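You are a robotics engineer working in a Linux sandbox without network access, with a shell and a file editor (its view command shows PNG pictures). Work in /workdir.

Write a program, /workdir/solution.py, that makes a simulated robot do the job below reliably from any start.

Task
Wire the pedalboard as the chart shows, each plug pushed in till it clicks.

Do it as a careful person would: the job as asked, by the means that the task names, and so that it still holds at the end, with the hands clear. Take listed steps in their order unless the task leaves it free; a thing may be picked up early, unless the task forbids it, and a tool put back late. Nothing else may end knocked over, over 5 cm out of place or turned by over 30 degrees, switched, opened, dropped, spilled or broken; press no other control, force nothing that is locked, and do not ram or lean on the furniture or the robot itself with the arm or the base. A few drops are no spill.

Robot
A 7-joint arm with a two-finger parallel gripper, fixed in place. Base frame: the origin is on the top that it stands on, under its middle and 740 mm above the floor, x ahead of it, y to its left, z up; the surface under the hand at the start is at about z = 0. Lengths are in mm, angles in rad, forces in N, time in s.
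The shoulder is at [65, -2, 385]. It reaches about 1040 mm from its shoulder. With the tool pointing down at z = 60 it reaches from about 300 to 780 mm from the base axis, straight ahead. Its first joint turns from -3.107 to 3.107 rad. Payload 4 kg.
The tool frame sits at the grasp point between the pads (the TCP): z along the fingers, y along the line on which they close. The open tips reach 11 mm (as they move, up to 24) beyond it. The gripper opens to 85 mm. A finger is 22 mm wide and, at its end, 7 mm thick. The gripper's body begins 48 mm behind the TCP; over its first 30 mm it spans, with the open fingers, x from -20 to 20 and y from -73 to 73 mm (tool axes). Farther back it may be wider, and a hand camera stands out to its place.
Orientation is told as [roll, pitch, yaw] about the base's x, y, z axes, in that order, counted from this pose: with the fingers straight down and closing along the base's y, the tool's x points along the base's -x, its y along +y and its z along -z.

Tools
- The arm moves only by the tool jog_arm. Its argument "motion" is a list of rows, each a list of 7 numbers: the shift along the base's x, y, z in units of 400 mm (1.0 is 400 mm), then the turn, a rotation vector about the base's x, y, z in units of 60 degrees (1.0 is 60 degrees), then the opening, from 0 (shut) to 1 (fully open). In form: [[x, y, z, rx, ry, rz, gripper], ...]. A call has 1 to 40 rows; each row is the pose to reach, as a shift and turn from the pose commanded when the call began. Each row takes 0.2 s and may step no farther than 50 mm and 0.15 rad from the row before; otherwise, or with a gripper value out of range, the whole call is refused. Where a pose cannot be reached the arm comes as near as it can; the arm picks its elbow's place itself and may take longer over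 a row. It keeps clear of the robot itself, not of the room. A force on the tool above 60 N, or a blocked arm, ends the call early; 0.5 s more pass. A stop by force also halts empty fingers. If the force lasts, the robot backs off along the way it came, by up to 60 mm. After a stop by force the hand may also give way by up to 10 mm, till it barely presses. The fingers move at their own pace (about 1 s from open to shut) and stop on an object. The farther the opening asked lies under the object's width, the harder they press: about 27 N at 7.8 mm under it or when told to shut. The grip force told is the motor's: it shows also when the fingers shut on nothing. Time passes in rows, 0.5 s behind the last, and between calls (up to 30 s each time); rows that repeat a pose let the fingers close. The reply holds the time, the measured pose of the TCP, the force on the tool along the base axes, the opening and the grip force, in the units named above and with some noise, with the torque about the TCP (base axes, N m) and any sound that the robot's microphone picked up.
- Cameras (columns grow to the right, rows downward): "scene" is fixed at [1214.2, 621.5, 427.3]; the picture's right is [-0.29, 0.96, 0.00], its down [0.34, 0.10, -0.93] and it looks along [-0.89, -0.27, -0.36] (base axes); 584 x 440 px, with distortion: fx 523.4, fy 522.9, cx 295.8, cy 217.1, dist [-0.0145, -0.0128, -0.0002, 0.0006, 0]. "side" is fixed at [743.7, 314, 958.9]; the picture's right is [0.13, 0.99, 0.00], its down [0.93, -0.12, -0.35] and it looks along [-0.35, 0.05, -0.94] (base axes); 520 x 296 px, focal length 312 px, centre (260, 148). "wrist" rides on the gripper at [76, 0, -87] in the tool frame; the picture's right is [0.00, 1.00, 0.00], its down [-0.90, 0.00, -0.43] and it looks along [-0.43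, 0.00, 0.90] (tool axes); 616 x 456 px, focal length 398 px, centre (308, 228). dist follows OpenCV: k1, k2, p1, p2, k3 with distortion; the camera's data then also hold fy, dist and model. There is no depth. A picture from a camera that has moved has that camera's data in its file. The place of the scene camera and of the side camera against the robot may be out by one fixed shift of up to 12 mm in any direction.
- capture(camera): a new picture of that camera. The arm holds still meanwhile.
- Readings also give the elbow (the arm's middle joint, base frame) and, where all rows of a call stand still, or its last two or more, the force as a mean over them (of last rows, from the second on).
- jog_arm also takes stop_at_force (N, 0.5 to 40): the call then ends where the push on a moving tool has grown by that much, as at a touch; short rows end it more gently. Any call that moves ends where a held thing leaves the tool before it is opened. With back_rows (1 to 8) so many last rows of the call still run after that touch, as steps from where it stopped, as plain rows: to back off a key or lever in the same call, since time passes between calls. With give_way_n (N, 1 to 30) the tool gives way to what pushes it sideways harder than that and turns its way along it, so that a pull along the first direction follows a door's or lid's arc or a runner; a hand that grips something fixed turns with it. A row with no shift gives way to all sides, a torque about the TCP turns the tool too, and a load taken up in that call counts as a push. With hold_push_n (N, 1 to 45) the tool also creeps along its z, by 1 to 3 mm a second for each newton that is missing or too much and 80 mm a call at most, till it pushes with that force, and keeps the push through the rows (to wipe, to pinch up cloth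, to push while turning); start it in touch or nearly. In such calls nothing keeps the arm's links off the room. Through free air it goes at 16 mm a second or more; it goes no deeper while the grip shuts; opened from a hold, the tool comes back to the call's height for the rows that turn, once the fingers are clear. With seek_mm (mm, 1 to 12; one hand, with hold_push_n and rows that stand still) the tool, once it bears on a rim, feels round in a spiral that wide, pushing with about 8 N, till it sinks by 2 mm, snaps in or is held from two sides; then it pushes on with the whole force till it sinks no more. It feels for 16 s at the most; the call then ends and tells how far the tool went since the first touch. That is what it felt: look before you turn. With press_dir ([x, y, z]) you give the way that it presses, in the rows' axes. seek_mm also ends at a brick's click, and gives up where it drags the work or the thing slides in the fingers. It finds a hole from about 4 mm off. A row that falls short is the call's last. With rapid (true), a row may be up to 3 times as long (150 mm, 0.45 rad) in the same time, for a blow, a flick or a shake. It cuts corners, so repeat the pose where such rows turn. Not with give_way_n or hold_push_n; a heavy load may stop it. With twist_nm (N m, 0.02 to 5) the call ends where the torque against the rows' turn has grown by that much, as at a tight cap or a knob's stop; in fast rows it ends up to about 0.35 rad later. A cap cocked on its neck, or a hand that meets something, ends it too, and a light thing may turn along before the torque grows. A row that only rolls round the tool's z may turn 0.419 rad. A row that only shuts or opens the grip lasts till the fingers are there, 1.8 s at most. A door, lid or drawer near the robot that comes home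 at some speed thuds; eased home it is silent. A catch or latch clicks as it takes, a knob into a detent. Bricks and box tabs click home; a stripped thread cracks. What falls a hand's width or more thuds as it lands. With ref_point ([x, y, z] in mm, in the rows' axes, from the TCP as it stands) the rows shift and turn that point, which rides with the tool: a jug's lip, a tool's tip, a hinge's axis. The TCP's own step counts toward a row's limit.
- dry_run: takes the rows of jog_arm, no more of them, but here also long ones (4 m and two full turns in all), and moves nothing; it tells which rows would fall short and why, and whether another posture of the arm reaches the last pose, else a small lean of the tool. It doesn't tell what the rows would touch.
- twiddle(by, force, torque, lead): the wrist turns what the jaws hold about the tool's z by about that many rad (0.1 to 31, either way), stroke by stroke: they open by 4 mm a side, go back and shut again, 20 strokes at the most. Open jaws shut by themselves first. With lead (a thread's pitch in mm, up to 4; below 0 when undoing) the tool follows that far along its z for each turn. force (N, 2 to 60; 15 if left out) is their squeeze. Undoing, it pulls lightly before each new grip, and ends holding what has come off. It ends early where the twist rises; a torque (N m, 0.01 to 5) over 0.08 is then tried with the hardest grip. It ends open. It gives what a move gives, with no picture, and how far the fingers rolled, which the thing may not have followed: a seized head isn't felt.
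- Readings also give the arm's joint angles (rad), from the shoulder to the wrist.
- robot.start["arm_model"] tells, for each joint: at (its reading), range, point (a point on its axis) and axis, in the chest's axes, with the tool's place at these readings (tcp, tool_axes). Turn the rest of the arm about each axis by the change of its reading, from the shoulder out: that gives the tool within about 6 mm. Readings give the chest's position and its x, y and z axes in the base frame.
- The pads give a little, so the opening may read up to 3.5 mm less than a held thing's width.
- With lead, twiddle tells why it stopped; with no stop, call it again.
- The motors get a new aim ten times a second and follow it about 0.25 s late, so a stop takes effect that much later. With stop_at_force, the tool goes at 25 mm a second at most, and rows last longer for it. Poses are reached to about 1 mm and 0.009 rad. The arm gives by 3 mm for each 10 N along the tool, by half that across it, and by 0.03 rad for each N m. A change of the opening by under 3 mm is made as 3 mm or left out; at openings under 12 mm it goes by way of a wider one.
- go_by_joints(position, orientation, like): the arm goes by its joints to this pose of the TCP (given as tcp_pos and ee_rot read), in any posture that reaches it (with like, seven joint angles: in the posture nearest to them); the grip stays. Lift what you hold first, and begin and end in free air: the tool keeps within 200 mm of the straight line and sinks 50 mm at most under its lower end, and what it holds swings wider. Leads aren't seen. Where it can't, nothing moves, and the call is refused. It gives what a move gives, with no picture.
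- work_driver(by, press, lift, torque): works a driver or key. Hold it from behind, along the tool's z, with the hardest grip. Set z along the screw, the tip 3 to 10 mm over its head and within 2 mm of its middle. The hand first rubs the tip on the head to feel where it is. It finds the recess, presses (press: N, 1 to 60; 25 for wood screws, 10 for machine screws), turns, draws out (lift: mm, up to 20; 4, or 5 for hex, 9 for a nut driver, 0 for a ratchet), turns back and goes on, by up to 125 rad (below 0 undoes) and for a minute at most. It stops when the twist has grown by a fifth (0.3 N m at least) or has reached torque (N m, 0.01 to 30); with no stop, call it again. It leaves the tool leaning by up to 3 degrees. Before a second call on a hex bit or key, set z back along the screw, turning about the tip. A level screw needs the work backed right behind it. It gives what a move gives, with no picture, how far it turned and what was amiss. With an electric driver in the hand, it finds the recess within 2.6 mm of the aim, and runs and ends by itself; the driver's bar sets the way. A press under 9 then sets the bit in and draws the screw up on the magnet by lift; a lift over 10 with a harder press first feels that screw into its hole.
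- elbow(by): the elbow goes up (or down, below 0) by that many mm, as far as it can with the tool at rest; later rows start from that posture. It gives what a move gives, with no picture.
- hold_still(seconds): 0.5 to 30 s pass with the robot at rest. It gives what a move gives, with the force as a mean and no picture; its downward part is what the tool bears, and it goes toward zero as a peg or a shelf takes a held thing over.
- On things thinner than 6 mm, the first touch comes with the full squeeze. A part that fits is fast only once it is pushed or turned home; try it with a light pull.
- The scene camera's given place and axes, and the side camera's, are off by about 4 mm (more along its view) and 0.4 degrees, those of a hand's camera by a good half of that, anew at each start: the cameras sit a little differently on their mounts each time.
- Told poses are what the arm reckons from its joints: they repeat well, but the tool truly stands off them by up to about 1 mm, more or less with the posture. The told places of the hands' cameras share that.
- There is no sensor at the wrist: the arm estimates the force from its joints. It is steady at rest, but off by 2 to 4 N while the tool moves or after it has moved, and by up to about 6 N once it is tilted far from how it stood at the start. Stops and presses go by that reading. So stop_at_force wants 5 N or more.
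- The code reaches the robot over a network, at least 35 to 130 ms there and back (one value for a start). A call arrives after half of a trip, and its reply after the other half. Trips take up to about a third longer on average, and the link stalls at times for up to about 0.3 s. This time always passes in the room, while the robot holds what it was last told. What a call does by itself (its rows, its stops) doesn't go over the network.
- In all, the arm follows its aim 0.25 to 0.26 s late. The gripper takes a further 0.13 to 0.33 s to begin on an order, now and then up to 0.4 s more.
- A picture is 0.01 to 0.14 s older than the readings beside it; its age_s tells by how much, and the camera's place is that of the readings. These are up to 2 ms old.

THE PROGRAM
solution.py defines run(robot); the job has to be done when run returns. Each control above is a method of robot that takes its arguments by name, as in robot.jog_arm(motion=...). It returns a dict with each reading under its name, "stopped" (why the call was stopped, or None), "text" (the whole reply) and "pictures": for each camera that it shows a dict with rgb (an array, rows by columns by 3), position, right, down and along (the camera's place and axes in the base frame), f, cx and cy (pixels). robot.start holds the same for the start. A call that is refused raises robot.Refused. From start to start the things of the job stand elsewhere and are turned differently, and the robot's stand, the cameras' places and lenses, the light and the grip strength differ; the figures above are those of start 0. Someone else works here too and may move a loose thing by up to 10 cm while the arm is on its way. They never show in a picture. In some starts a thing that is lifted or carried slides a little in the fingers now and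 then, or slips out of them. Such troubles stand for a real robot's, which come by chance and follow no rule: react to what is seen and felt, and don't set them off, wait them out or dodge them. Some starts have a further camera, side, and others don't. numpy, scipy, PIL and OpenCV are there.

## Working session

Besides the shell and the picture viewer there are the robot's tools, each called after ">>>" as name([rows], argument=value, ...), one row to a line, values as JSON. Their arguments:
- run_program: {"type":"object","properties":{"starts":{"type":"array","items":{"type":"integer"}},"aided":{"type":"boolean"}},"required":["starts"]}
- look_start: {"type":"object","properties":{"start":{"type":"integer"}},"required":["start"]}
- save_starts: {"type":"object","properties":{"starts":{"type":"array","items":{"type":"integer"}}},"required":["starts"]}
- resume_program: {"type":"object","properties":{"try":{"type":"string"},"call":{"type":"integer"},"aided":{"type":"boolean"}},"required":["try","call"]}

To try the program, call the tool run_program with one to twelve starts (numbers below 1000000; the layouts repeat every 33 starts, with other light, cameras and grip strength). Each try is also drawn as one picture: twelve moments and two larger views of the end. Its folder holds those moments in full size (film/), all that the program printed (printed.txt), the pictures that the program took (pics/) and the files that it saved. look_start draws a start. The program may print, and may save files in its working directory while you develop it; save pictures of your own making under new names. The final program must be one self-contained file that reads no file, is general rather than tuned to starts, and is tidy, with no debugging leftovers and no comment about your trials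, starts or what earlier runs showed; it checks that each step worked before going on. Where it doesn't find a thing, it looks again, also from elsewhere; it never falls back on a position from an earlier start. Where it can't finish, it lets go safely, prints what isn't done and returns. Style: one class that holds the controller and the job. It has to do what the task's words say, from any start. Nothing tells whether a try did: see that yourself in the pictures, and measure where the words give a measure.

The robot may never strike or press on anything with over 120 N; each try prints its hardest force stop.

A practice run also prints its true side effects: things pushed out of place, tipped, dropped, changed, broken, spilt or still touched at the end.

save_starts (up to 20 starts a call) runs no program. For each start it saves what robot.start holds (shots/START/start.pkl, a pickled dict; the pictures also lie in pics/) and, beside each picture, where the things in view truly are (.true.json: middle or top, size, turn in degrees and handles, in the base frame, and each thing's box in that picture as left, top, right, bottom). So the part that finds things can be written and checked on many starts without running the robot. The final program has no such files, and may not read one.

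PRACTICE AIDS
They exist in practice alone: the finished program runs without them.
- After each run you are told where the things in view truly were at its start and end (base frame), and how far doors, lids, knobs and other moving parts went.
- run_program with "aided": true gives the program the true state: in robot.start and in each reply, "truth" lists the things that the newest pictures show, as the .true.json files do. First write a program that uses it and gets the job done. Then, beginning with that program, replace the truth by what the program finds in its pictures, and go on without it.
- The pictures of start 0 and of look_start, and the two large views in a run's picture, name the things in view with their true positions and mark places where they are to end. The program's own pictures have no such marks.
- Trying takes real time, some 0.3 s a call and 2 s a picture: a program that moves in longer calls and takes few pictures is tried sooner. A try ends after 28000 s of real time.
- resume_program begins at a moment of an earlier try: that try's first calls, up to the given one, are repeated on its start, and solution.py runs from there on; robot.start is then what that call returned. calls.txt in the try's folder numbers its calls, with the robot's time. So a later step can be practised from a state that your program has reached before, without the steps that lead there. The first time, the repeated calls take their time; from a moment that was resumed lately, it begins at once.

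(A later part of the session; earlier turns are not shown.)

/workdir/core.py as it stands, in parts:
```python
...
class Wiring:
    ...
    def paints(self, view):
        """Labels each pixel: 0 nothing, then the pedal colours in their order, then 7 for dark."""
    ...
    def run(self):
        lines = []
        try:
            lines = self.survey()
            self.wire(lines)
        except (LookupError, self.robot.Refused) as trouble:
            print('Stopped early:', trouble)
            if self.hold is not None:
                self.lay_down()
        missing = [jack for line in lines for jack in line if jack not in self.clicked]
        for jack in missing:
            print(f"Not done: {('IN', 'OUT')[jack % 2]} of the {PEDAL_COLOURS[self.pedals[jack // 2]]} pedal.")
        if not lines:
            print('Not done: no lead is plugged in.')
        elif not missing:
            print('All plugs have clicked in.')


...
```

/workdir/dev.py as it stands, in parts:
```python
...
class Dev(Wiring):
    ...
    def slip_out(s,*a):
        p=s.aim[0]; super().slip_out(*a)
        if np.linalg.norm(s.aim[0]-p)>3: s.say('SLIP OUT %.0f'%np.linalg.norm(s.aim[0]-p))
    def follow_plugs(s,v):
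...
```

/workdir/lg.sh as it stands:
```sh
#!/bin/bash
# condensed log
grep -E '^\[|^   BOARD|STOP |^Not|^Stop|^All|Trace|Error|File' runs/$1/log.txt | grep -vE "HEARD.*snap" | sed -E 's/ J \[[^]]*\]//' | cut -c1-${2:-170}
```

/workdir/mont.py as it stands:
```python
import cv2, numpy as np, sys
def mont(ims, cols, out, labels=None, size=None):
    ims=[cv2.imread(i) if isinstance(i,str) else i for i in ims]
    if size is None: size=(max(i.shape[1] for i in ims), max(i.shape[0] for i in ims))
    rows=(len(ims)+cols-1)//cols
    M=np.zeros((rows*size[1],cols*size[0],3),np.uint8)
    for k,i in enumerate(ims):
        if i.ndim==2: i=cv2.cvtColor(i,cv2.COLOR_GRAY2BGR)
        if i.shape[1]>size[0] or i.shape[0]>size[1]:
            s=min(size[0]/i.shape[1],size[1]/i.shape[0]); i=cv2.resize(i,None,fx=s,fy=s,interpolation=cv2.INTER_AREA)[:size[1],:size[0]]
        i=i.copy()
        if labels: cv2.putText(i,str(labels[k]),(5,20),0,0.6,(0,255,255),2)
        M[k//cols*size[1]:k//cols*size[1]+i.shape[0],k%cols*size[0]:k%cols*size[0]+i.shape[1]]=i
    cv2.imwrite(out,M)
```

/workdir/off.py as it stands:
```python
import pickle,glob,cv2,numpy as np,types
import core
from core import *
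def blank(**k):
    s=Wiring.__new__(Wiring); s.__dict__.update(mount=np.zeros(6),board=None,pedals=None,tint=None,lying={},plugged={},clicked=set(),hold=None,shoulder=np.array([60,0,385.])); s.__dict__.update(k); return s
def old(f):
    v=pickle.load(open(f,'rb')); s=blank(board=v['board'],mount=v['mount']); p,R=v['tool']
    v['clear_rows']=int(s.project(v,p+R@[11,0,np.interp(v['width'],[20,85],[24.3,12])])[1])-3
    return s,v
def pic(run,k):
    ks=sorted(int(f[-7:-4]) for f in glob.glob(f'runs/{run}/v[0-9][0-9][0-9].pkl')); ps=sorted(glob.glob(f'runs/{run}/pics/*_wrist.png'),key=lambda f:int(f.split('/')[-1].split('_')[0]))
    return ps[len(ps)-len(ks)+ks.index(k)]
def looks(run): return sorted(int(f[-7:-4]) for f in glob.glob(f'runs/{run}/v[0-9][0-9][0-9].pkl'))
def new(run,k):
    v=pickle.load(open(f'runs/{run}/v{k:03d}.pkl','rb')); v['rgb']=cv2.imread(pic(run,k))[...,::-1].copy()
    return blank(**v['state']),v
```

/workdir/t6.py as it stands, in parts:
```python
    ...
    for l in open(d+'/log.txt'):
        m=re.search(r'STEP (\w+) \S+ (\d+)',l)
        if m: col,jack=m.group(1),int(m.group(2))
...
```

>>> run_program(starts=[0,6,8,10,11,18,20,22,24,28,30,32], aided=true)

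```text
start 0: the program ran to its end; ended at 372 s after 228 calls; force stops 0; side effects: none; picture: runs/016_start0/film.png
truly, at the start (base frame, mm): red patch lead middle [316.0, 180.0, 3.0]; red patch plug middle [226.0, 287.0, 7.0], turned 30.0 degrees; red patch plug middle [267.0, 311.0, 7.0], turned 30.0 degrees; yellow patch lead middle [412.0, 267.0, 3.0]; yellow patch plug middle [313.0, 359.0, 7.0], turned 37.0 degrees; yellow patch plug middle [352.0, 387.0, 7.0], turned 37.0 degrees; blue patch lead middle [490.0, 317.0, 3.0]; blue patch plug middle [402.0, 421.0, 7.0], turned 30.0 degrees; blue patch plug middle [443.0, 445.0, 7.0], turned 30.0 degrees; white patch lead middle [567.0, 416.0, 3.0]; white patch plug middle [455.0, 495.0, 7.0], turned 44.0 degrees; white patch plug middle [489.0, 529.0, 7.0], turned 44.0 degrees; green patch lead middle [700.0, 541.0, 2.0]; green patch plug middle [563.0, 553.0, 7.0], turned 75.0 degrees; green patch plug middle [575.0, 599.0, 7.0], turned 75.0 degrees; pedalboard middle [308.0, 565.0, 43.0], turned 46.0 degrees
truly, at the end (base frame, mm): red patch lead middle [452.0, 436.0, 26.0]; red patch plug middle [270.0, 406.0, 44.0], turned 46.0 degrees; red patch plug middle [466.0, 608.0, 44.0], turned 45.0 degrees; yellow patch lead middle [373.0, 329.0, 23.0]; yellow patch plug middle [238.0, 373.0, 44.0], turned 46.0 degrees; yellow patch plug middle [326.0, 465.0, 44.0], turned 46.0 degrees; blue patch lead middle [433.0, 388.0, 24.0]; blue patch plug middle [295.0, 432.0, 44.0], turned 46.0 degrees; blue patch plug middle [383.0, 524.0, 44.0], turned 46.0 degrees; white patch lead middle [478.0, 436.0, 27.0]; white patch plug middle [352.0, 491.0, 44.0], turned 46.0 degrees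; white patch plug middle [440.0, 583.0, 44.0], turned 46.0 degrees; green patch lead middle [543.0, 500.0, 22.0]; green patch plug middle [409.0, 550.0, 44.0], turned 46.0 degrees; green patch plug middle [497.0, 642.0, 44.0], turned 46.0 degrees; pedalboard middle [308.0, 565.0, 43.0], turned 46.0 degrees
10 clicked

start 6: the program ran to its end; ended at 437 s after 252 calls; force stops 0; side effects: none; picture: runs/016_start6/film.png
truly, at the start (base frame, mm): red patch lead middle [426.0, 170.0, 6.0]; red patch plug middle [307.0, 226.0, 9.0], turned -108.0 degrees; red patch plug middle [325.0, 265.0, 7.0], turned -138.0 degrees; yellow patch lead middle [511.0, 240.0, 3.0]; yellow patch plug middle [405.0, 317.0, 7.0], turned 43.0 degrees; yellow patch plug middle [430.0, 352.0, 7.0], turned 41.0 degrees; blue patch lead middle [569.0, 383.0, 3.0]; blue patch plug middle [446.0, 442.0, 7.0], turned 54.0 degrees; blue patch plug middle [474.0, 481.0, 7.0], turned 54.0 degrees; white patch lead middle [644.0, 417.0, 3.0]; white patch plug middle [539.0, 504.0, 7.0], turned 40.0 degrees; white patch plug middle [575.0, 535.0, 7.0], turned 40.0 degrees; green patch lead middle [738.0, 457.0, 3.0]; green patch plug middle [631.0, 545.0, 7.0], turned 40.0 degrees; green patch plug middle [668.0, 576.0, 7.0], turned 40.0 degrees
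truly, at the end (base frame, mm): red patch lead middle [451.0, 408.0, 42.0]; red patch plug middle [288.0, 371.0, 44.0], turned -134.0 degrees; red patch plug middle [485.0, 573.0, 44.0], turned -134.0 degrees; yellow patch lead middle [394.0, 295.0, 23.0]; yellow patch plug middle [258.0, 337.0, 44.0], turned 46.0 degrees; yellow patch plug middle [346.0, 430.0, 44.0], turned 46.0 degrees; blue patch lead middle [450.0, 351.0, 23.0]; blue patch plug middle [314.0, 397.0, 44.0], turned 46.0 degrees; blue patch plug middle [403.0, 488.0, 44.0], turned 46.0 degrees; white patch lead middle [508.0, 408.0, 23.0]; white patch plug middle [371.0, 456.0, 44.0], turned 46.0 degrees; white patch plug middle [461.0, 546.0, 44.0], turned 46.0 degrees; green patch lead middle [566.0, 467.0, 23.0]; green patch plug middle [429.0, 514.0, 44.0], turned 46.0 degrees; green patch plug middle [517.0, 606.0, 44.0], turned 46.0 degrees; pedalboard middle [327.0, 530.0, 43.0], turned 46.0 degrees
10 clicked

start 8: the program ran to its end; ended at 852 s after 548 calls; force stops 0; side effects: none; picture: runs/016_start8/film.png
truly, at the start (base frame, mm): red patch lead middle [539.0, -92.0, 7.0]; red patch plug middle [430.0, -5.0, 7.0], turned 44.0 degrees; red patch plug middle [466.0, 26.0, 7.0], turned 36.0 degrees; yellow patch lead middle [563.0, -53.0, 11.0]; yellow patch plug middle [558.0, 76.0, 7.0], turned -173.0 degrees; yellow patch plug middle [610.0, 71.0, 7.0], turned 157.0 degrees; blue patch lead middle [673.0, -75.0, 3.0]; blue patch plug middle [641.0, 58.0, 7.0], turned 3.0 degrees; blue patch plug middle [689.0, 61.0, 7.0], turned 3.0 degrees; white patch lead middle [759.0, -69.0, 3.0]; white patch plug middle [745.0, 67.0, 7.0], turned -4.0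 degrees; white patch plug middle [793.0, 63.0, 7.0], turned -4.0 degrees; green patch lead middle [902.0, -64.0, 3.0]; green patch plug middle [862.0, 68.0, 7.0], turned 7.0 degrees; green patch plug middle [910.0, 74.0, 7.0], turned 7.0 degrees; pedalboard middle [634.0, 234.0, 43.0], turned 2.0 degrees
truly, at the end (base frame, mm): red patch lead middle [658.0, 56.0, 33.0]; red patch plug middle [516.0, 128.0, 14.0], turned 36.0 degrees; red patch plug middle [778.0, 156.0, 44.0], turned 1.0 degrees; yellow patch lead middle [575.0, 71.0, 39.0]; yellow patch plug middle [451.0, 144.0, 44.0], turned -177.0 degrees; yellow patch plug middle [578.0, 148.0, 44.0], turned 4.0 degrees; blue patch lead middle [627.0, 33.0, 26.0]; blue patch plug middle [532.0, 147.0, 44.0], turned 3.0 degrees; blue patch plug middle [660.0, 151.0, 44.0], turned 3.0 degrees; white patch lead middle [682.0, 23.0, 22.0]; white patch plug middle [614.0, 150.0, 44.0], turned 2.0 degrees; white patch plug middle [742.0, 155.0, 44.0], turned 2.0 degrees; green patch lead middle [758.0, 3.0, 15.0]; green patch plug middle [696.0, 153.0, 44.0], turned 2.0 degrees; green patch plug middle [909.0, 78.0, 7.0], turned -48.0 degrees; pedalboard middle [634.0, 234.0, 43.0], turned 2.0 degrees
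8 clicked

start 10: the program ran to its end; ended at 595 s after 362 calls; force stops 0; side effects: none; picture: runs/016_start10/film.png
truly, at the start (base frame, mm): red patch lead middle [376.0, 255.0, 3.0]; red patch plug middle [265.0, 340.0, 7.0], turned 43.0 degrees; red patch plug middle [300.0, 373.0, 7.0], turned 43.0 degrees; yellow patch lead middle [464.0, 328.0, 6.0]; yellow patch plug middle [346.0, 377.0, 9.0], turned -107.0 degrees; yellow patch plug middle [369.0, 420.0, 7.0], turned -138.0 degrees; blue patch lead middle [479.0, 418.0, 3.0]; blue patch plug middle [380.0, 508.0, 7.0], turned 41.0 degrees; blue patch plug middle [415.0, 541.0, 7.0], turned 35.0 degrees; white patch lead middle [550.0, 441.0, 3.0]; white patch plug middle [476.0, 557.0, 7.0], turned 22.0 degrees; white patch plug middle [521.0, 575.0, 7.0], turned 22.0 degrees; green patch lead middle [670.0, 541.0, 3.0]; green patch plug middle [558.0, 622.0, 7.0], turned 44.0 degrees; green patch plug middle [592.0, 655.0, 7.0], turned 44.0 degrees; belt transmitter  switch middle [284.0, -140.0, 99.0], turned to -0.0 degrees (shut 0.0, open 48.0)
truly, at the end (base frame, mm): red patch lead middle [419.0, 473.0, 24.0]; red patch plug middle [242.0, 450.0, 44.0], turned 46.0 degrees; red patch plug middle [438.0, 652.0, 44.0], turned 45.0 degrees; yellow patch lead middle [341.0, 404.0, 28.0]; yellow patch plug middle [210.0, 416.0, 44.0], turned -134.0 degrees; yellow patch plug middle [299.0, 508.0, 44.0], turned -134.0 degrees; blue patch lead middle [400.0, 427.0, 25.0]; blue patch plug middle [267.0, 475.0, 44.0], turned 46.0 degrees; blue patch plug middle [355.0, 567.0, 44.0], turned 46.0 degrees; white patch lead middle [437.0, 483.0, 36.0]; white patch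 plug middle [323.0, 535.0, 44.0], turned 46.0 degrees; white patch plug middle [412.0, 627.0, 44.0], turned 46.0 degrees; green patch lead middle [517.0, 546.0, 22.0]; green patch plug middle [381.0, 593.0, 44.0], turned 46.0 degrees; green patch plug middle [469.0, 686.0, 44.0], turned 46.0 degrees; pedalboard middle [280.0, 609.0, 43.0], turned 46.0 degrees
truly, parts that move: belt transmitter  switch turns from 0 (shut) to 48 (open) degrees: -0 at the start, -0 to -0 on the way, -0 at the end
10 clicked

start 11: the program ran to its end; ended at 460 s after 258 calls; force stops 0; side effects: none; picture: runs/016_start11/film.png
truly, at the start (base frame, mm): red patch lead middle [322.0, 80.0, 3.0]; red patch plug middle [245.0, 196.0, 7.0], turned 24.0 degrees; red patch plug middle [289.0, 216.0, 7.0], turned 24.0 degrees; yellow patch lead middle [490.0, 162.0, 3.0]; yellow patch plug middle [380.0, 241.0, 7.0], turned 44.0 degrees; yellow patch plug middle [415.0, 274.0, 7.0], turned 44.0 degrees; blue patch lead middle [528.0, 280.0, 3.0]; blue patch plug middle [412.0, 352.0, 7.0], turned 48.0 degrees; blue patch plug middle [444.0, 388.0, 7.0], turned 48.0 degrees; white patch lead middle [620.0, 336.0, 3.0]; white patch plug middle [497.0, 396.0, 7.0], turned 54.0 degrees; white patch plug middle [525.0, 435.0, 7.0], turned 54.0 degrees; green patch lead middle [697.0, 452.0, 3.0]; green patch plug middle [572.0, 510.0, 7.0], turned 55.0 degrees; green patch plug middle [599.0, 549.0, 7.0], turned 55.0 degrees; pedalboard middle [284.0, 422.0, 43.0], turned 45.0 degrees
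truly, at the end (base frame, mm): red patch lead middle [421.0, 285.0, 25.0]; red patch plug middle [242.0, 264.0, 44.0], turned 44.0 degrees; red patch plug middle [443.0, 461.0, 44.0], turned 44.0 degrees; yellow patch lead middle [345.0, 186.0, 22.0]; yellow patch plug middle [210.0, 232.0, 44.0], turned 45.0 degrees; yellow patch plug middle [300.0, 321.0, 44.0], turned 45.0 degrees; blue patch lead middle [405.0, 242.0, 23.0]; blue patch plug middle [268.0, 289.0, 44.0], turned 45.0 degrees; blue patch plug middle [359.0, 379.0, 44.0], turned 45.0 degrees; white patch lead middle [521.0, 356.0, 22.0]; white patch plug middle [385.0, 404.0, 44.0], turned 45.0 degrees; white patch plug middle [476.0, 494.0, 44.0], turned 45.0 degrees; green patch lead middle [343.0, 187.0, 28.0]; green patch plug middle [184.0, 206.0, 44.0], turned 45.0 degrees; green patch plug middle [326.0, 347.0, 44.0], turned 44.0 degrees; pedalboard middle [284.0, 422.0, 43.0], turned 45.0 degrees
10 clicked

start 18: the program ran to its end; ended at 491 s after 298 calls; force stops 0; side effects: none; picture: runs/016_start18/film.png
truly, at the start (base frame, mm): red patch lead middle [462.0, 183.0, 3.0]; red patch plug middle [342.0, 254.0, 7.0], turned 50.0 degrees; red patch plug middle [373.0, 291.0, 7.0], turned 50.0 degrees; yellow patch lead middle [585.0, 240.0, 3.0]; yellow patch plug middle [462.0, 294.0, 7.0], turned 56.0 degrees; yellow patch plug middle [488.0, 334.0, 7.0], turned 56.0 degrees; blue patch lead middle [634.0, 292.0, 4.0]; blue patch plug middle [521.0, 358.0, 7.0], turned 48.0 degrees; blue patch plug middle [527.0, 379.0, 7.0], turned 58.0 degrees; white patch lead middle [646.0, 347.0, 4.0]; white patch plug middle [577.0, 464.0, 7.0], turned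 21.0 degrees; white patch plug middle [612.0, 479.0, 7.0], turned 22.0 degrees; green patch lead middle [716.0, 427.0, 3.0]; green patch plug middle [651.0, 549.0, 7.0], turned 18.0 degrees; green patch plug middle [696.0, 564.0, 7.0], turned 18.0 degrees; wiring chart middle [257.0, 662.0, 133.0], turned 45.0 degrees
truly, at the end (base frame, mm): red patch lead middle [545.0, 399.0, 25.0]; red patch plug middle [364.0, 371.0, 44.0], turned 46.0 degrees; red patch plug middle [561.0, 572.0, 44.0], turned 45.0 degrees; yellow patch lead middle [467.0, 293.0, 23.0]; yellow patch plug middle [332.0, 338.0, 44.0], turned 46.0 degrees; yellow patch plug middle [421.0, 429.0, 44.0], turned 46.0 degrees; blue patch lead middle [519.0, 358.0, 29.0]; blue patch plug middle [478.0, 488.0, 44.0], turned 46.0 degrees; blue patch plug middle [389.0, 397.0, 44.0], turned 46.0 degrees; white patch lead middle [570.0, 398.0, 26.0]; white patch plug middle [446.0, 455.0, 44.0], turned 46.0 degrees; white patch plug middle [535.0, 547.0, 44.0], turned 45.0 degrees; green patch lead middle [640.0, 466.0, 22.0]; green patch plug middle [503.0, 514.0, 44.0], turned 46.0 degrees; green patch plug middle [593.0, 605.0, 44.0], turned 45.0 degrees; pedalboard middle [403.0, 530.0, 43.0], turned 46.0 degrees
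10 clicked

start 20: the program ran to its end; ended at 437 s after 257 calls; force stops 0; side effects: none; picture: runs/016_start20/film.png
truly, at the start (base frame, mm): red patch lead middle [261.0, -121.0, 3.0]; red patch plug middle [261.0, 19.0, 7.0], turned -10.0 degrees; red patch plug middle [309.0, 11.0, 7.0], turned -10.0 degrees; yellow patch lead middle [493.0, -133.0, 4.0]; yellow patch plug middle [387.0, -45.0, 7.0], turned 43.0 degrees; yellow patch plug middle [429.0, -17.0, 7.0], turned 39.0 degrees; blue patch lead middle [540.0, -101.0, 8.0]; blue patch plug middle [497.0, 24.0, 7.0], turned -157.0 degrees; blue patch plug middle [561.0, 29.0, 8.0], turned 165.0 degrees; white patch lead middle [608.0, -130.0, 3.0]; white patch plug middle [594.0, 6.0, 7.0], turned -4.0 degrees; white patch plug middle [642.0, 3.0, 7.0], turned -4.0 degrees; green patch lead middle [706.0, -116.0, 3.0]; green patch plug middle [682.0, 20.0, 7.0], turned 0.0 degrees; green patch plug middle [730.0, 20.0, 7.0], turned 0.0 degrees; pedalboard middle [503.0, 186.0, 43.0], turned -2.0 degrees
truly, at the end (base frame, mm): red patch lead middle [490.0, -8.0, 32.0]; red patch plug middle [359.0, 108.0, 44.0], turned -2.0 degrees; red patch plug middle [641.0, 100.0, 44.0], turned -2.0 degrees; yellow patch lead middle [373.0, -21.0, 24.0]; yellow patch plug middle [314.0, 109.0, 44.0], turned -1.0 degrees; yellow patch plug middle [441.0, 105.0, 44.0], turned -2.0 degrees; blue patch lead middle [436.0, -4.0, 35.0]; blue patch plug middle [396.0, 106.0, 44.0], turned 179.0 degrees; blue patch plug middle [523.0, 103.0, 44.0], turned 178.0 degrees; white patch lead middle [535.0, -28.0, 23.0]; white patch plug middle [477.0, 104.0, 44.0], turned -2.0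 degrees; white patch plug middle [605.0, 100.0, 44.0], turned -2.0 degrees; green patch lead middle [619.0, -32.0, 23.0]; green patch plug middle [559.0, 101.0, 44.0], turned -1.0 degrees; green patch plug middle [687.0, 98.0, 44.0], turned -2.0 degrees; pedalboard middle [503.0, 187.0, 43.0], turned -2.0 degrees
10 clicked

start 22: the program ran to its end; ended at 393 s after 236 calls; force stops 0; side effects: none; picture: runs/016_start22/film.png
truly, at the start (base frame, mm): red patch lead middle [397.0, -200.0, 3.0]; red patch plug middle [336.0, -75.0, 7.0], turned 16.0 degrees; red patch plug middle [381.0, -61.0, 7.0], turned 14.0 degrees; yellow patch lead middle [439.0, -206.0, 6.0]; yellow patch plug middle [465.0, -73.0, 7.0], turned -18.0 degrees; yellow patch plug middle [499.0, -88.0, 7.0], turned -18.0 degrees; blue patch lead middle [539.0, -169.0, 3.0]; blue patch plug middle [576.0, -38.0, 7.0], turned -26.0 degrees; blue patch plug middle [619.0, -59.0, 7.0], turned -26.0 degrees; white patch lead middle [708.0, -226.0, 3.0]; white patch plug middle [672.0, -94.0, 7.0], turned 5.0 degrees; white patch plug middle [720.0, -89.0, 7.0], turned 5.0 degrees; green patch lead middle [803.0, -227.0, 3.0]; green patch plug middle [781.0, -91.0, 7.0], turned -1.0 degrees; green patch plug middle [829.0, -91.0, 7.0], turned -1.0 degrees; pedalboard middle [617.0, 93.0, 43.0], turned 1.0 degrees
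truly, at the end (base frame, mm): red patch lead middle [627.0, -99.0, 23.0]; red patch plug middle [478.0, 8.0, 44.0], turned 1.0 degrees; red patch plug middle [759.0, 13.0, 44.0], turned 0.0 degrees; yellow patch lead middle [486.0, -117.0, 23.0]; yellow patch plug middle [432.0, 7.0, 44.0], turned 1.0 degrees; yellow patch plug middle [560.0, 10.0, 44.0], turned 1.0 degrees; blue patch lead middle [581.0, -121.0, 24.0]; blue patch plug middle [514.0, 8.0, 44.0], turned 1.0 degrees; blue patch plug middle [642.0, 11.0, 44.0], turned 1.0 degrees; white patch lead middle [648.0, -117.0, 25.0]; white patch plug middle [596.0, 10.0, 44.0], turned 1.0 degrees; white patch plug middle [724.0, 13.0, 44.0], turned 1.0 degrees; green patch lead middle [742.0, -119.0, 22.0]; green patch plug middle [678.0, 11.0, 44.0], turned 1.0 degrees; green patch plug middle [806.0, 13.0, 44.0], turned 1.0 degrees; pedalboard middle [617.0, 94.0, 43.0], turned 1.0 degrees
10 clicked

start 24: the program ran to its end; ended at 431 s after 263 calls; force stops 0; side effects: none; picture: runs/016_start24/film.png
truly, at the start (base frame, mm): red patch lead middle [271.0, 156.0, 3.0]; red patch plug middle [158.0, 239.0, 7.0], turned 44.0 degrees; red patch plug middle [192.0, 272.0, 7.0], turned 44.0 degrees; yellow patch lead middle [361.0, 227.0, 3.0]; yellow patch plug middle [267.0, 324.0, 7.0], turned 34.0 degrees; yellow patch plug middle [306.0, 351.0, 7.0], turned 34.0 degrees; blue patch lead middle [476.0, 331.0, 5.0]; blue patch plug middle [352.0, 381.0, 7.0], turned 58.0 degrees; blue patch plug middle [366.0, 413.0, 7.0], turned 61.0 degrees; white patch lead middle [513.0, 371.0, 3.0]; white patch plug middle [426.0, 474.0, 7.0], turned 33.0 degrees; white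 patch plug middle [463.0, 499.0, 7.0], turned 28.0 degrees; green patch lead middle [617.0, 457.0, 3.0]; green patch plug middle [510.0, 543.0, 7.0], turned 41.0 degrees; green patch plug middle [546.0, 575.0, 7.0], turned 41.0 degrees; pedalboard middle [213.0, 486.0, 43.0], turned 45.0 degrees
truly, at the end (base frame, mm): red patch lead middle [356.0, 355.0, 26.0]; red patch plug middle [173.0, 327.0, 44.0], turned 46.0 degrees; red patch plug middle [372.0, 527.0, 44.0], turned 45.0 degrees; yellow patch lead middle [275.0, 249.0, 21.0]; yellow patch plug middle [141.0, 295.0, 44.0], turned 46.0 degrees; yellow patch plug middle [231.0, 385.0, 44.0], turned 45.0 degrees; blue patch lead middle [337.0, 309.0, 24.0]; blue patch plug middle [199.0, 353.0, 44.0], turned 46.0 degrees; blue patch plug middle [289.0, 444.0, 44.0], turned 45.0 degrees; white patch lead middle [383.0, 356.0, 27.0]; white patch plug middle [256.0, 411.0, 44.0], turned 45.0 degrees; white patch plug middle [346.0, 502.0, 44.0], turned 45.0 degrees; green patch lead middle [448.0, 419.0, 23.0]; green patch plug middle [314.0, 469.0, 44.0], turned 45.0 degrees; green patch plug middle [404.0, 560.0, 44.0], turned 45.0 degrees; pedalboard middle [213.0, 486.0, 43.0], turned 45.0 degrees
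10 clicked

start 28: the program ran to its end; ended at 374 s after 228 calls; force stops 0; side effects: none; picture: runs/016_start28/film.png
truly, at the start (base frame, mm): red patch lead middle [312.0, 51.0, 3.0]; red patch plug middle [244.0, 173.0, 7.0], turned 19.0 degrees; red patch plug middle [289.0, 189.0, 7.0], turned 19.0 degrees; yellow patch lead middle [484.0, 163.0, 6.0]; yellow patch plug middle [367.0, 214.0, 9.0], turned -108.0 degrees; yellow patch plug middle [387.0, 252.0, 7.0], turned -136.0 degrees; blue patch lead middle [540.0, 227.0, 3.0]; blue patch plug middle [449.0, 326.0, 7.0], turned 35.0 degrees; blue patch plug middle [480.0, 351.0, 7.0], turned 33.0 degrees; white patch lead middle [612.0, 283.0, 3.0]; white patch plug middle [518.0, 384.0, 7.0], turned 33.0 degrees; white patch plug middle [559.0, 410.0, 7.0], turned 33.0 degrees; green patch lead middle [686.0, 376.0, 3.0]; green patch plug middle [576.0, 460.0, 7.0], turned 43.0 degrees; green patch plug middle [612.0, 493.0, 7.0], turned 43.0 degrees; pedalboard middle [343.0, 468.0, 43.0], turned 43.0 degrees
truly, at the end (base frame, mm): red patch lead middle [481.0, 332.0, 27.0]; red patch plug middle [297.0, 311.0, 44.0], turned 43.0 degrees; red patch plug middle [503.0, 504.0, 44.0], turned 43.0 degrees; yellow patch lead middle [393.0, 240.0, 28.0]; yellow patch plug middle [263.0, 280.0, 44.0], turned -136.0 degrees; yellow patch plug middle [357.0, 367.0, 44.0], turned -137.0 degrees; blue patch lead middle [459.0, 284.0, 27.0]; blue patch plug middle [324.0, 335.0, 44.0], turned 43.0 degrees; blue patch plug middle [417.0, 423.0, 44.0], turned 43.0 degrees; white patch lead middle [508.0, 331.0, 28.0]; white patch plug middle [384.0, 391.0, 44.0], turned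 43.0 degrees; white patch plug middle [476.0, 479.0, 44.0], turned 43.0 degrees; green patch lead middle [575.0, 391.0, 23.0]; green patch plug middle [443.0, 448.0, 44.0], turned 43.0 degrees; green patch plug middle [537.0, 534.0, 44.0], turned 43.0 degrees; pedalboard middle [343.0, 468.0, 43.0], turned 43.0 degrees
10 clicked

start 30: the program ran to its end; ended at 10 s after 9 calls; force stops 0; side effects: none; picture: runs/016_start30/film.png
truly, at the start (base frame, mm): red patch lead middle [437.0, -147.0, 3.0]; red patch plug middle [417.0, -9.0, 7.0], turned -2.0 degrees; red patch plug middle [465.0, -10.0, 7.0], turned -2.0 degrees; yellow patch lead middle [564.0, -178.0, 3.0]; yellow patch plug middle [539.0, -46.0, 7.0], turned 0.0 degrees; yellow patch plug middle [587.0, -45.0, 7.0], turned 0.0 degrees; blue patch lead middle [642.0, -159.0, 3.0]; blue patch plug middle [618.0, -25.0, 7.0], turned 0.0 degrees; blue patch plug middle [666.0, -25.0, 7.0], turned 0.0 degrees; white patch lead middle [734.0, -181.0, 3.0]; white patch plug middle [700.0, -49.0, 7.0], turned 4.0 degrees; white patch plug middle [748.0, -45.0, 7.0], turned 4.0 degrees; green patch lead middle [858.0, -209.0, 3.0]; green patch plug middle [830.0, -74.0, 7.0], turned 2.0 degrees; green patch plug middle [878.0, -73.0, 7.0], turned 2.0 degrees; pedalboard middle [649.0, 144.0, 43.0], turned 1.0 degrees
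truly, at the end (base frame, mm): red patch lead middle [437.0, -147.0, 3.0]; red patch plug middle [417.0, -9.0, 7.0], turned -2.0 degrees; red patch plug middle [465.0, -10.0, 7.0], turned -2.0 degrees; yellow patch lead middle [564.0, -178.0, 3.0]; yellow patch plug middle [539.0, -46.0, 7.0], turned 0.0 degrees; yellow patch plug middle [587.0, -45.0, 7.0], turned 0.0 degrees; blue patch lead middle [642.0, -159.0, 3.0]; blue patch plug middle [618.0, -25.0, 7.0], turned 0.0 degrees; blue patch plug middle [666.0, -25.0, 7.0], turned 0.0 degrees; white patch lead middle [734.0, -181.0, 3.0]; white patch plug middle [700.0, -49.0, 7.0], turned 4.0 degrees; white patch plug middle [748.0, -45.0, 7.0], turned 4.0 degrees; green patch lead middle [858.0, -209.0, 3.0]; green patch plug middle [830.0, -74.0, 7.0], turned 2.0 degrees; green patch plug middle [878.0, -73.0, 7.0], turned 2.0 degrees; pedalboard middle [649.0, 144.0, 43.0], turned 1.0 degrees
0 clicked

start 32: the program ran to its end; ended at 448 s after 260 calls; force stops 0; side effects: none; picture: runs/016_start32/film.png
truly, at the start (base frame, mm): red patch lead middle [537.0, 100.0, 3.0]; red patch plug middle [403.0, 141.0, 7.0], turned 63.0 degrees; red patch plug middle [425.0, 184.0, 7.0], turned 63.0 degrees; yellow patch lead middle [573.0, 158.0, 4.0]; yellow patch plug middle [459.0, 231.0, 7.0], turned 49.0 degrees; yellow patch plug middle [489.0, 261.0, 7.0], turned 47.0 degrees; blue patch lead middle [629.0, 219.0, 3.0]; blue patch plug middle [523.0, 300.0, 7.0], turned 45.0 degrees; blue patch plug middle [554.0, 336.0, 7.0], turned 38.0 degrees; white patch lead middle [739.0, 251.0, 3.0]; white patch plug middle [626.0, 328.0, 7.0], turned 46.0 degrees; white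 patch plug middle [660.0, 362.0, 7.0], turned 46.0 degrees; green patch lead middle [766.0, 347.0, 3.0]; green patch plug middle [654.0, 429.0, 7.0], turned 44.0 degrees; green patch plug middle [689.0, 462.0, 7.0], turned 44.0 degrees; pedalboard middle [447.0, 437.0, 43.0], turned 43.0 degrees
truly, at the end (base frame, mm): red patch lead middle [580.0, 294.0, 32.0]; red patch plug middle [399.0, 281.0, 44.0], turned 42.0 degrees; red patch plug middle [607.0, 472.0, 44.0], turned 42.0 degrees; yellow patch lead middle [501.0, 199.0, 23.0]; yellow patch plug middle [366.0, 249.0, 44.0], turned 43.0 degrees; yellow patch plug middle [460.0, 336.0, 44.0], turned 43.0 degrees; blue patch lead middle [561.0, 252.0, 23.0]; blue patch plug middle [426.0, 305.0, 44.0], turned 43.0 degrees; blue patch plug middle [520.0, 391.0, 44.0], turned 42.0 degrees; white patch lead middle [621.0, 307.0, 23.0]; white patch plug middle [486.0, 361.0, 44.0], turned 43.0 degrees; white patch plug middle [581.0, 446.0, 44.0], turned 42.0 degrees; green patch lead middle [682.0, 362.0, 23.0]; green patch plug middle [547.0, 416.0, 44.0], turned 43.0 degrees; green patch plug middle [641.0, 503.0, 44.0], turned 42.0 degrees; pedalboard middle [447.0, 437.0, 43.0], turned 43.0 degrees
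10 clicked
```

```bash
cd /workdir; cat > an.sh <<'E'
#!/bin/bash
# anomalies only
for d in runs/$1; do r=${d#runs/}; echo "== $r"; ./lg.sh $r 400 | python3 -c "
import sys,re
step='';out=[]
for l in sys.stdin:
    l=l.strip()
    m=re.search(r'STEP (\w+) \S+ (\d+)',l)
    if m: step=m.group(1)[0]+m.group(2); continue
    if 'SEARCH' in l and not step: continue
    if 'CHART' in l and sorted(re.findall(r'\((\d), (\d)\)',l))==[('0','2'),('1','3'),('2','4'),('3','5'),('4','1')]: continue
    m=re.search(r'LOCATE.*err \[(.*)\] (\S+)',l)
    if m and max(abs(float(x)) for x in m.group(1).split())<3.5 and abs(float(m.group(2)))<5: continue
    m=re.search(r'PLAN.*cost (\S+).*firm',l)
    if m and float(m.group(1))<3: continue
    m=re.search(r'HELD (\S+) \[(.*?)\] moved \[(.*?)\]',l)
    if m and float(m.group(1))>.7 and abs(float(m.group(3).split()[3]))<4 and float(m.group(2).split()[2])<24: continue
    m=re.search(r'peak (\d+) click',l)
    if m and int(m.group(1))<21: continue
    if 'All plugs' in l or 'SLIP OUT' in l: continue
    l=re.sub(r' +',' ',l); l=re.sub(r'STOP stopped in row (\d+): the force on the tool changed.*',r'STOP r\1',l); l=re.sub(r'err \[[^]]*\] \S+ F','F',l); l=l.replace('[1, 2, 3, 4, 5, 6, 7, 8, 9, 10]','all')
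    out.append(step+' '+l[:150]); 
print('\n'.join(out[:${2:-40}]))
"; done
E
chmod +x an.sh; ./an.sh '016_start[0-9]' 70; ./an.sh '016_start[0-9][0-9]'
```

```text
== 016_start0
r2 [372] END all real 1198
== 016_start6
 [37] LAY [-257. -135.]
g10 [289] PLAN (-3, 0, 0) cost 5.0 open 23 lean 24 roll -4 LOOSE
g10 [300] LAY [ 150. -135.]
r2 [437] END all real 1299
== 016_start8
 [39] LAY [-257. -150.]
g10 [301] LOCATE green NONE
g10 [305] LOCATE green NONE
g10 [310] LOCATE green NONE
g10 [315] LOCATE green NONE
g10 [319] LOCATE green NONE
g10 [324] LOCATE green NONE
g10 [329] LOCATE green NONE
g10 [334] LOCATE green NONE
r2 [388] LOCATE red [-122. -37. 9. 136.] err [ 0.7 1.2 -3.5] 9
r2 [388] PLAN (1, 0, 34) cost 23.9 open 18 lean 3 roll 0 firm
r2 jog#234 24 stop=8 at [-132. -49.9 45.1] F [-1.2 -0.3 1.2] w 17.6 STOP r16
r2 [400] PICK FAILED
r2 [404] LOCATE red [-117. -30. 12. 129.] err [-0.9 2.9 0.4] 7
r2 [404] PLAN (-30, 0, 0) cost 26.9 open 18 lean 10 roll 0 LOOSE
r2 jog#244 18 stop=8 at [-92.3 -59.9 63.3] F [-1.4 -1.7 5.4] w 18.9 STOP r10
r2 [416] PICK FAILED
r2 [421] LOCATE red [-116. -33. 10. 129.] err [ 0.5 1.2 -1.7] 6
r2 [421] PLAN (-10, 0, 0) cost 27.1 open 23 lean 10 roll 0 firm
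r2 jog#254 18 stop=8 at [-102.5 -48.7 69.8] F [1. 1.6 1.4] w 23.5 STOP r8
r2 [432] PICK FAILED
r2 [436] LOCATE red [-117. -33. 9. 129.] err [ 1. 1.3 -2.6] 6
r2 [436] PLAN (1, 0, 34) cost 28.8 open 18 lean 3 roll 0 firm
r2 jog#264 24 stop=8 at [-133.4 -46.6 45.9] F [-1.9 -0.3 1.2] w 18.1 STOP r15
r2 [448] PICK FAILED
r2 [452] LOCATE red [-116. -32. 8. 128.] err [ 0.7 1.9 -4. ] 6
r2 [452] PLAN (-7, 0, 0) cost 28.6 open 23 lean 10 roll -0 firm
r2 jog#274 18 stop=8 at [-104.5 -46.4 71.2] F [-0.4 1.2 3.4] w 23.1 STOP r7
r2 [461] PICK FAILED
r2 [466] LOCATE red [-117. -33. 11. 130.] err [-0.1 0.7 -0.6] 7
r2 [466] PLAN (-10, 0, 34) cost 27.3 open 23 lean 10 roll 0 firm
r2 jog#284 24 stop=8 at [-131.2 -65.5 47.7] F [-1. 0.1 3.5] w 23.1 STOP r13
r2 [477] PICK FAILED
r2 [482] LOCATE red [-119. -34. 10. 129.] err [ 0.9 2. -1.7] 5
r2 [482] PLAN (-3, 0, 34) cost 26.9 open 18 lean 3 roll -0 firm
r2 jog#294 24 stop=8 at [-131.5 -49.7 45.7] F [-1.1 0.5 2.3] w 17.6 STOP r16
r2 [494] PICK FAILED
r2 [498] LOCATE red [-116. -33. 10. 128.] err [ 0.5 1.3 -2. ] 6
r2 [498] PLAN (-10, 0, 0) cost 30.6 open 23 lean 10 roll 0 firm
r2 jog#304 18 stop=8 at [-99.9 -48.3 65.9] F [-1. 1.3 3.8] w 23.5 STOP r9
r2 [508] PICK FAILED
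g10 [518] LOCATE green NONE
g10 [522] LOCATE green NONE
g10 [527] LOCATE green NONE
g10 [531] LOCATE green NONE
g10 [536] LOCATE green NONE
g10 [541] LOCATE green NONE
g10 [545] LOCATE green NONE
g10 [550] LOCATE green NONE
r2 [555] LOCATE red [-117. -34. 10. 130.] err [ 1.3 0.6 -2.1] 6
r2 [555] PLAN (1, 0, 34) cost 25.5 open 18 lean 3 roll 0 firm
r2 jog#352 24 stop=8 at [-132.1 -47.6 46.8] F [-1.7 -0.8 1.6] w 18.1 STOP r15
r2 [567] PICK FAILED
r2 [572] LOCATE red [-116. -34. 11. 130.] err [ 1.3 0.9 -1. ] 7
r2 [572] PLAN (-10, 0, 34) cost 26.2 open 18 lean 3 roll 0 firm
r2 jog#362 24 stop=8 at [-131.4 -59. 48. ] F [-2.9 1.7 3.8] w 18.5 STOP r14
r2 [583] PICK FAILED
r2 [588] LOCATE red [-118. -34. 8. 131.] err [ 0.6 2.1 -3.6] 7
r2 [588] PLAN (1, 0, 34) cost 26.8 open 18 lean 3 roll 0 firm
r2 jog#372 24 stop=8 at [-132.6 -48.3 44.3] F [-0.4 -0.8 0.1] w 18.1 STOP r16
r2 [600] PICK FAILED
r2 [605] LOCATE red [-116. -31. 7. 128.] err [ 0.2 1.7 -4.6] 7
r2 [605] PLAN (-10, 0, 0) cost 26.6 open 23 lean 10 roll -0 firm
r2 jog#382 18 stop=8 at [-101.6 -48. 68. ] F [2.4 1.3 1.1] w 23.1 STOP r8
r2 [617] PICK FAILED
r2 [621] LOCATE red [-116. -33. 10. 128.] err [ 1. 0.5 -2.5] 6
r2 [621] PLAN (-7, 0, 0) cost 27.6 open 23 lean 10 roll -0 firm
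r2 jog#392 18 stop=8 at [-105.4 -46.4 71.3] F [-0.3 0.9 2.6] w 22.9 STOP r7
r2 [630] PICK FAILED
r2 [635] LOCATE red [-117. -33. 8. 128.] err [ 1.1 0.6 -3.7] 7
== 016_start10
 [35] LAY [-257. -105.]
 [64] LAY [-212. -120.]
y1 [100] HELD 0.81 [-4.4 0.2 15.3 3.7] moved [-1.3 0.2 -4.6 -6.5] tiperr [ 0.4 -1. 12.8]
y1 jog#63 6 stop=7 at [-186.6 -54.2 58.8] F [ 0.2 -1.5 1. ] w 14.1 STOP r5
y1 jog#68 6 stop=7 at [-187.6 -54.2 59.4] F [-0.8 -1. 1.1] w 14.1 STOP r5
y1 jog#73 6 stop=7 at [-187.5 -54. 56.6] F [-0. -1.4 1.2] w 14.1 STOP r6
y1 jog#78 6 stop=7 at [-187. -54. 61.7] F [0.6 0.1 1. ] w 14.1 STOP r5
y1 [122] LAY None
y1 jog#97 6 stop=7 at [-187.2 -55.5 59.1] F [-0. -0.8 0.9] w 14.4 STOP r5
y1 jog#102 6 stop=7 at [-186. -55.7 59.4] F [-0.6 -0.7 -1.9] w 14.4 STOP r5
y1 jog#107 6 stop=7 at [-187.2 -54.3 60.8] F [1.9 1.1 0. ] w 14.4 STOP r5
y1 [164] HELD 0.81 [-5.6 -0. 16.9 2.9] moved [-1.2 -0.1 -3.3 -8. ] tiperr [-0.2 1.3 12.1]
y1 jog#112 6 stop=7 at [-187.6 -53.3 62.7] F [ 0.7 -2.8 0.9] w 14.4 STOP r5
y1 [170] LAY None
y1 jog#114 11 stop=7 at [-186.4 -80.3 27.9] F [-0.6 0.4 1.8] w 14.4 STOP r11
y4 [230] HELD 0.82 [-3.3 0.3 12.4 15.8] moved [-1.2 0.3 -6. 5.4] tiperr [-3.7 -0.3 -3.5]
y4 jog#153 6 stop=7 at [-58.3 -56.6 55.1] F [-0.2 -2.3 1.1] w 14.1 STOP r5
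y4 jog#158 6 stop=7 at [-59.1 -56.8 55. ] F [-1.4 -2. -0.5] w 14.1 STOP r5
y4 jog#163 6 stop=7 at [-57.2 -56.7 53. ] F [-0.1 0.6 1.8] w 14.1 STOP r5
y4 jog#168 6 stop=7 at [-58.9 -45.9 58.7] F [ 1. -0.8 -1.6] w 14.1 STOP r6
g10 [443] PLAN (-3, 0, 0) cost 5.1 open 23 lean 24 roll -6 LOOSE
g10 [454] LAY [ 150. -135.]
g10 jog#306 6 stop=7 at [183.7 -46. 60.9] F [ 0.6 -4.2 0.1] w 14.4 STOP r6
r2 [595] END all real 1846
== 016_start11
 [10] CHART [(3, 5), (1, 3), (4, 1), (2, 0), (0, 2)]
 [40] LAY [-293. -90.]
 [73] LAY [-248. -135.]
g5 [334] LOCATE green [ 150. -162. 7. 353.] err [-14.5 2.3 -1.8] -175
g5 [358] HELD 0.85 [ 1. 0.4 13.9 17.6] moved [ 0.7 0.4 -4.9 7.4] tiperr [-3.3 -1.8 -8.2]
r2 [460] END [0, 1, 2, 3, 4, 5, 6, 7, 9, 10] real 1468
== 016_start18
 [35] LAY [-257. -90.]
 [61] LAY [-212. -75.]
b3 [146] PLAN (-30, 0, 0) cost 4.0 open 18 lean 10 roll 0 LOOSE
b3 [158] LAY [ 16. -135.]
b6 [228] HELD 0.86 [-2.8 0.4 16.3 18.4] moved [ 0.2 0.4 -3.5 8.1] tiperr [-3. 0.5 -9.8]
g10 [348] PLAN (-3, 0, 0) cost 5.0 open 23 lean 9 roll -25 LOOSE
g10 [358] LAY [150. -75.]
r2 [491] END all real 1596
== 016_start20
 [38] LAY [-257. -105.]
 [64] LAY [-212. -135.]
w5 [218] LOCATE white [ 95. -115. 12. 87.] err [-1.3 -1.6 5. ] -1
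w5 [237] HELD 0.89 [-4.9 1. 24.7 9.5] moved [-2.5 1. 6.9 -1.1] tiperr [-1.6 2.3 1.4]
w8 [253] LOCATE white [ 142. -108. 11. 42.] err [-0.3 -2.1 3.6] -2
r2 [420] HELD 0.89 [-1.8 0.9 17.9 17.1] moved [ 0.7 0.9 -2.5 6.8] tiperr [ 0.7 -0. -8.8]
r2 [437] END all real 1381
== 016_start22
b3 jog#62 22 stop=8 at [-45.3 -82.6 45.8] F [ 3.8 -3.1 -0.3] w 22.9 STOP r16
b3 [97] PICK FAILED
r2 [392] END all real 1259
== 016_start24
 [10] CHART None
 [26] UNREACHABLE [-214. -76. 27.]
 [26] UNREACHABLE [-214. -74. 26.]
 [26] UNREACHABLE [-212. -74. 27.]
 [26] UNREACHABLE [-211. -77. 28.]
 [26] PLAN (-3, 0, 0) cost 5.0 open 23 lean 24 roll 4 LOOSE
 [37] LAY [-257. -75.]
 [66] LAY [-212. -75.]
r9 [351] UNREACHABLE [-211. -81. 27.]
r9 [351] UNREACHABLE [-212. -79. 26.]
r2 [431] END all real 1377
== 016_start28
y4 [76] HELD 0.78 [-4. 1.3 13. 14.8] moved [-1.2 1.3 -5.7 4.5] tiperr [-4.6 0.1 -3.8]
y4 jog#49 6 stop=7 at [-57.5 -56.5 55.2] F [ 0.4 0.1 -2.4] w 13.9 STOP r5
y4 [81] HELD 0.80 [-3.1 0.5 16.7 19.9] moved [ 0.9 -0.8 3.7 5.1] tiperr [-2.3 -0.2 -4.8]
r2 [339] PLAN (-3, 0, 0) cost 3.1 open 18 lean 10 roll 0 firm
r2 [374] END all real 1236
== 016_start30
 [6] CHART None
 [7] CHART None
 [9] CHART None
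 [10] CHART None
 Stopped early: the chart could not be read
 Not done: no lead is plugged in.
 [10] END [] real 19
== 016_start32
 [38] LAY [-257. -120.]
 [66] LAY [-212. -105.]
r2 [429] HELD 0.91 [ 0.2 1.2 16.2 15.2] moved [ 2.6 1.2 -3.5 4.9] tiperr [ 0.1 -1.1 -5.3]
r2 [448] END all real 1337
```

```bash
cd /workdir && cat > t9.py <<'E'
from off import *
from mont import mont
ims=[]
pal=np.array([[0,0,0],[0,0,255],[0,140,255],[0,255,0],[255,0,0],[255,0,200],[255,255,255],[70,70,70]],np.uint8)
for run in ('016_start30','016_start11','016_start24'):
    s,v=new(run,looks(run)[0]); ims+=[v['rgb'][...,::-1].copy(),pal[s.paints(v)]]
mont(ims[::2]+ims[1::2],3,'v/a.png')
E
python t9.py
```

```text
(no output)
```

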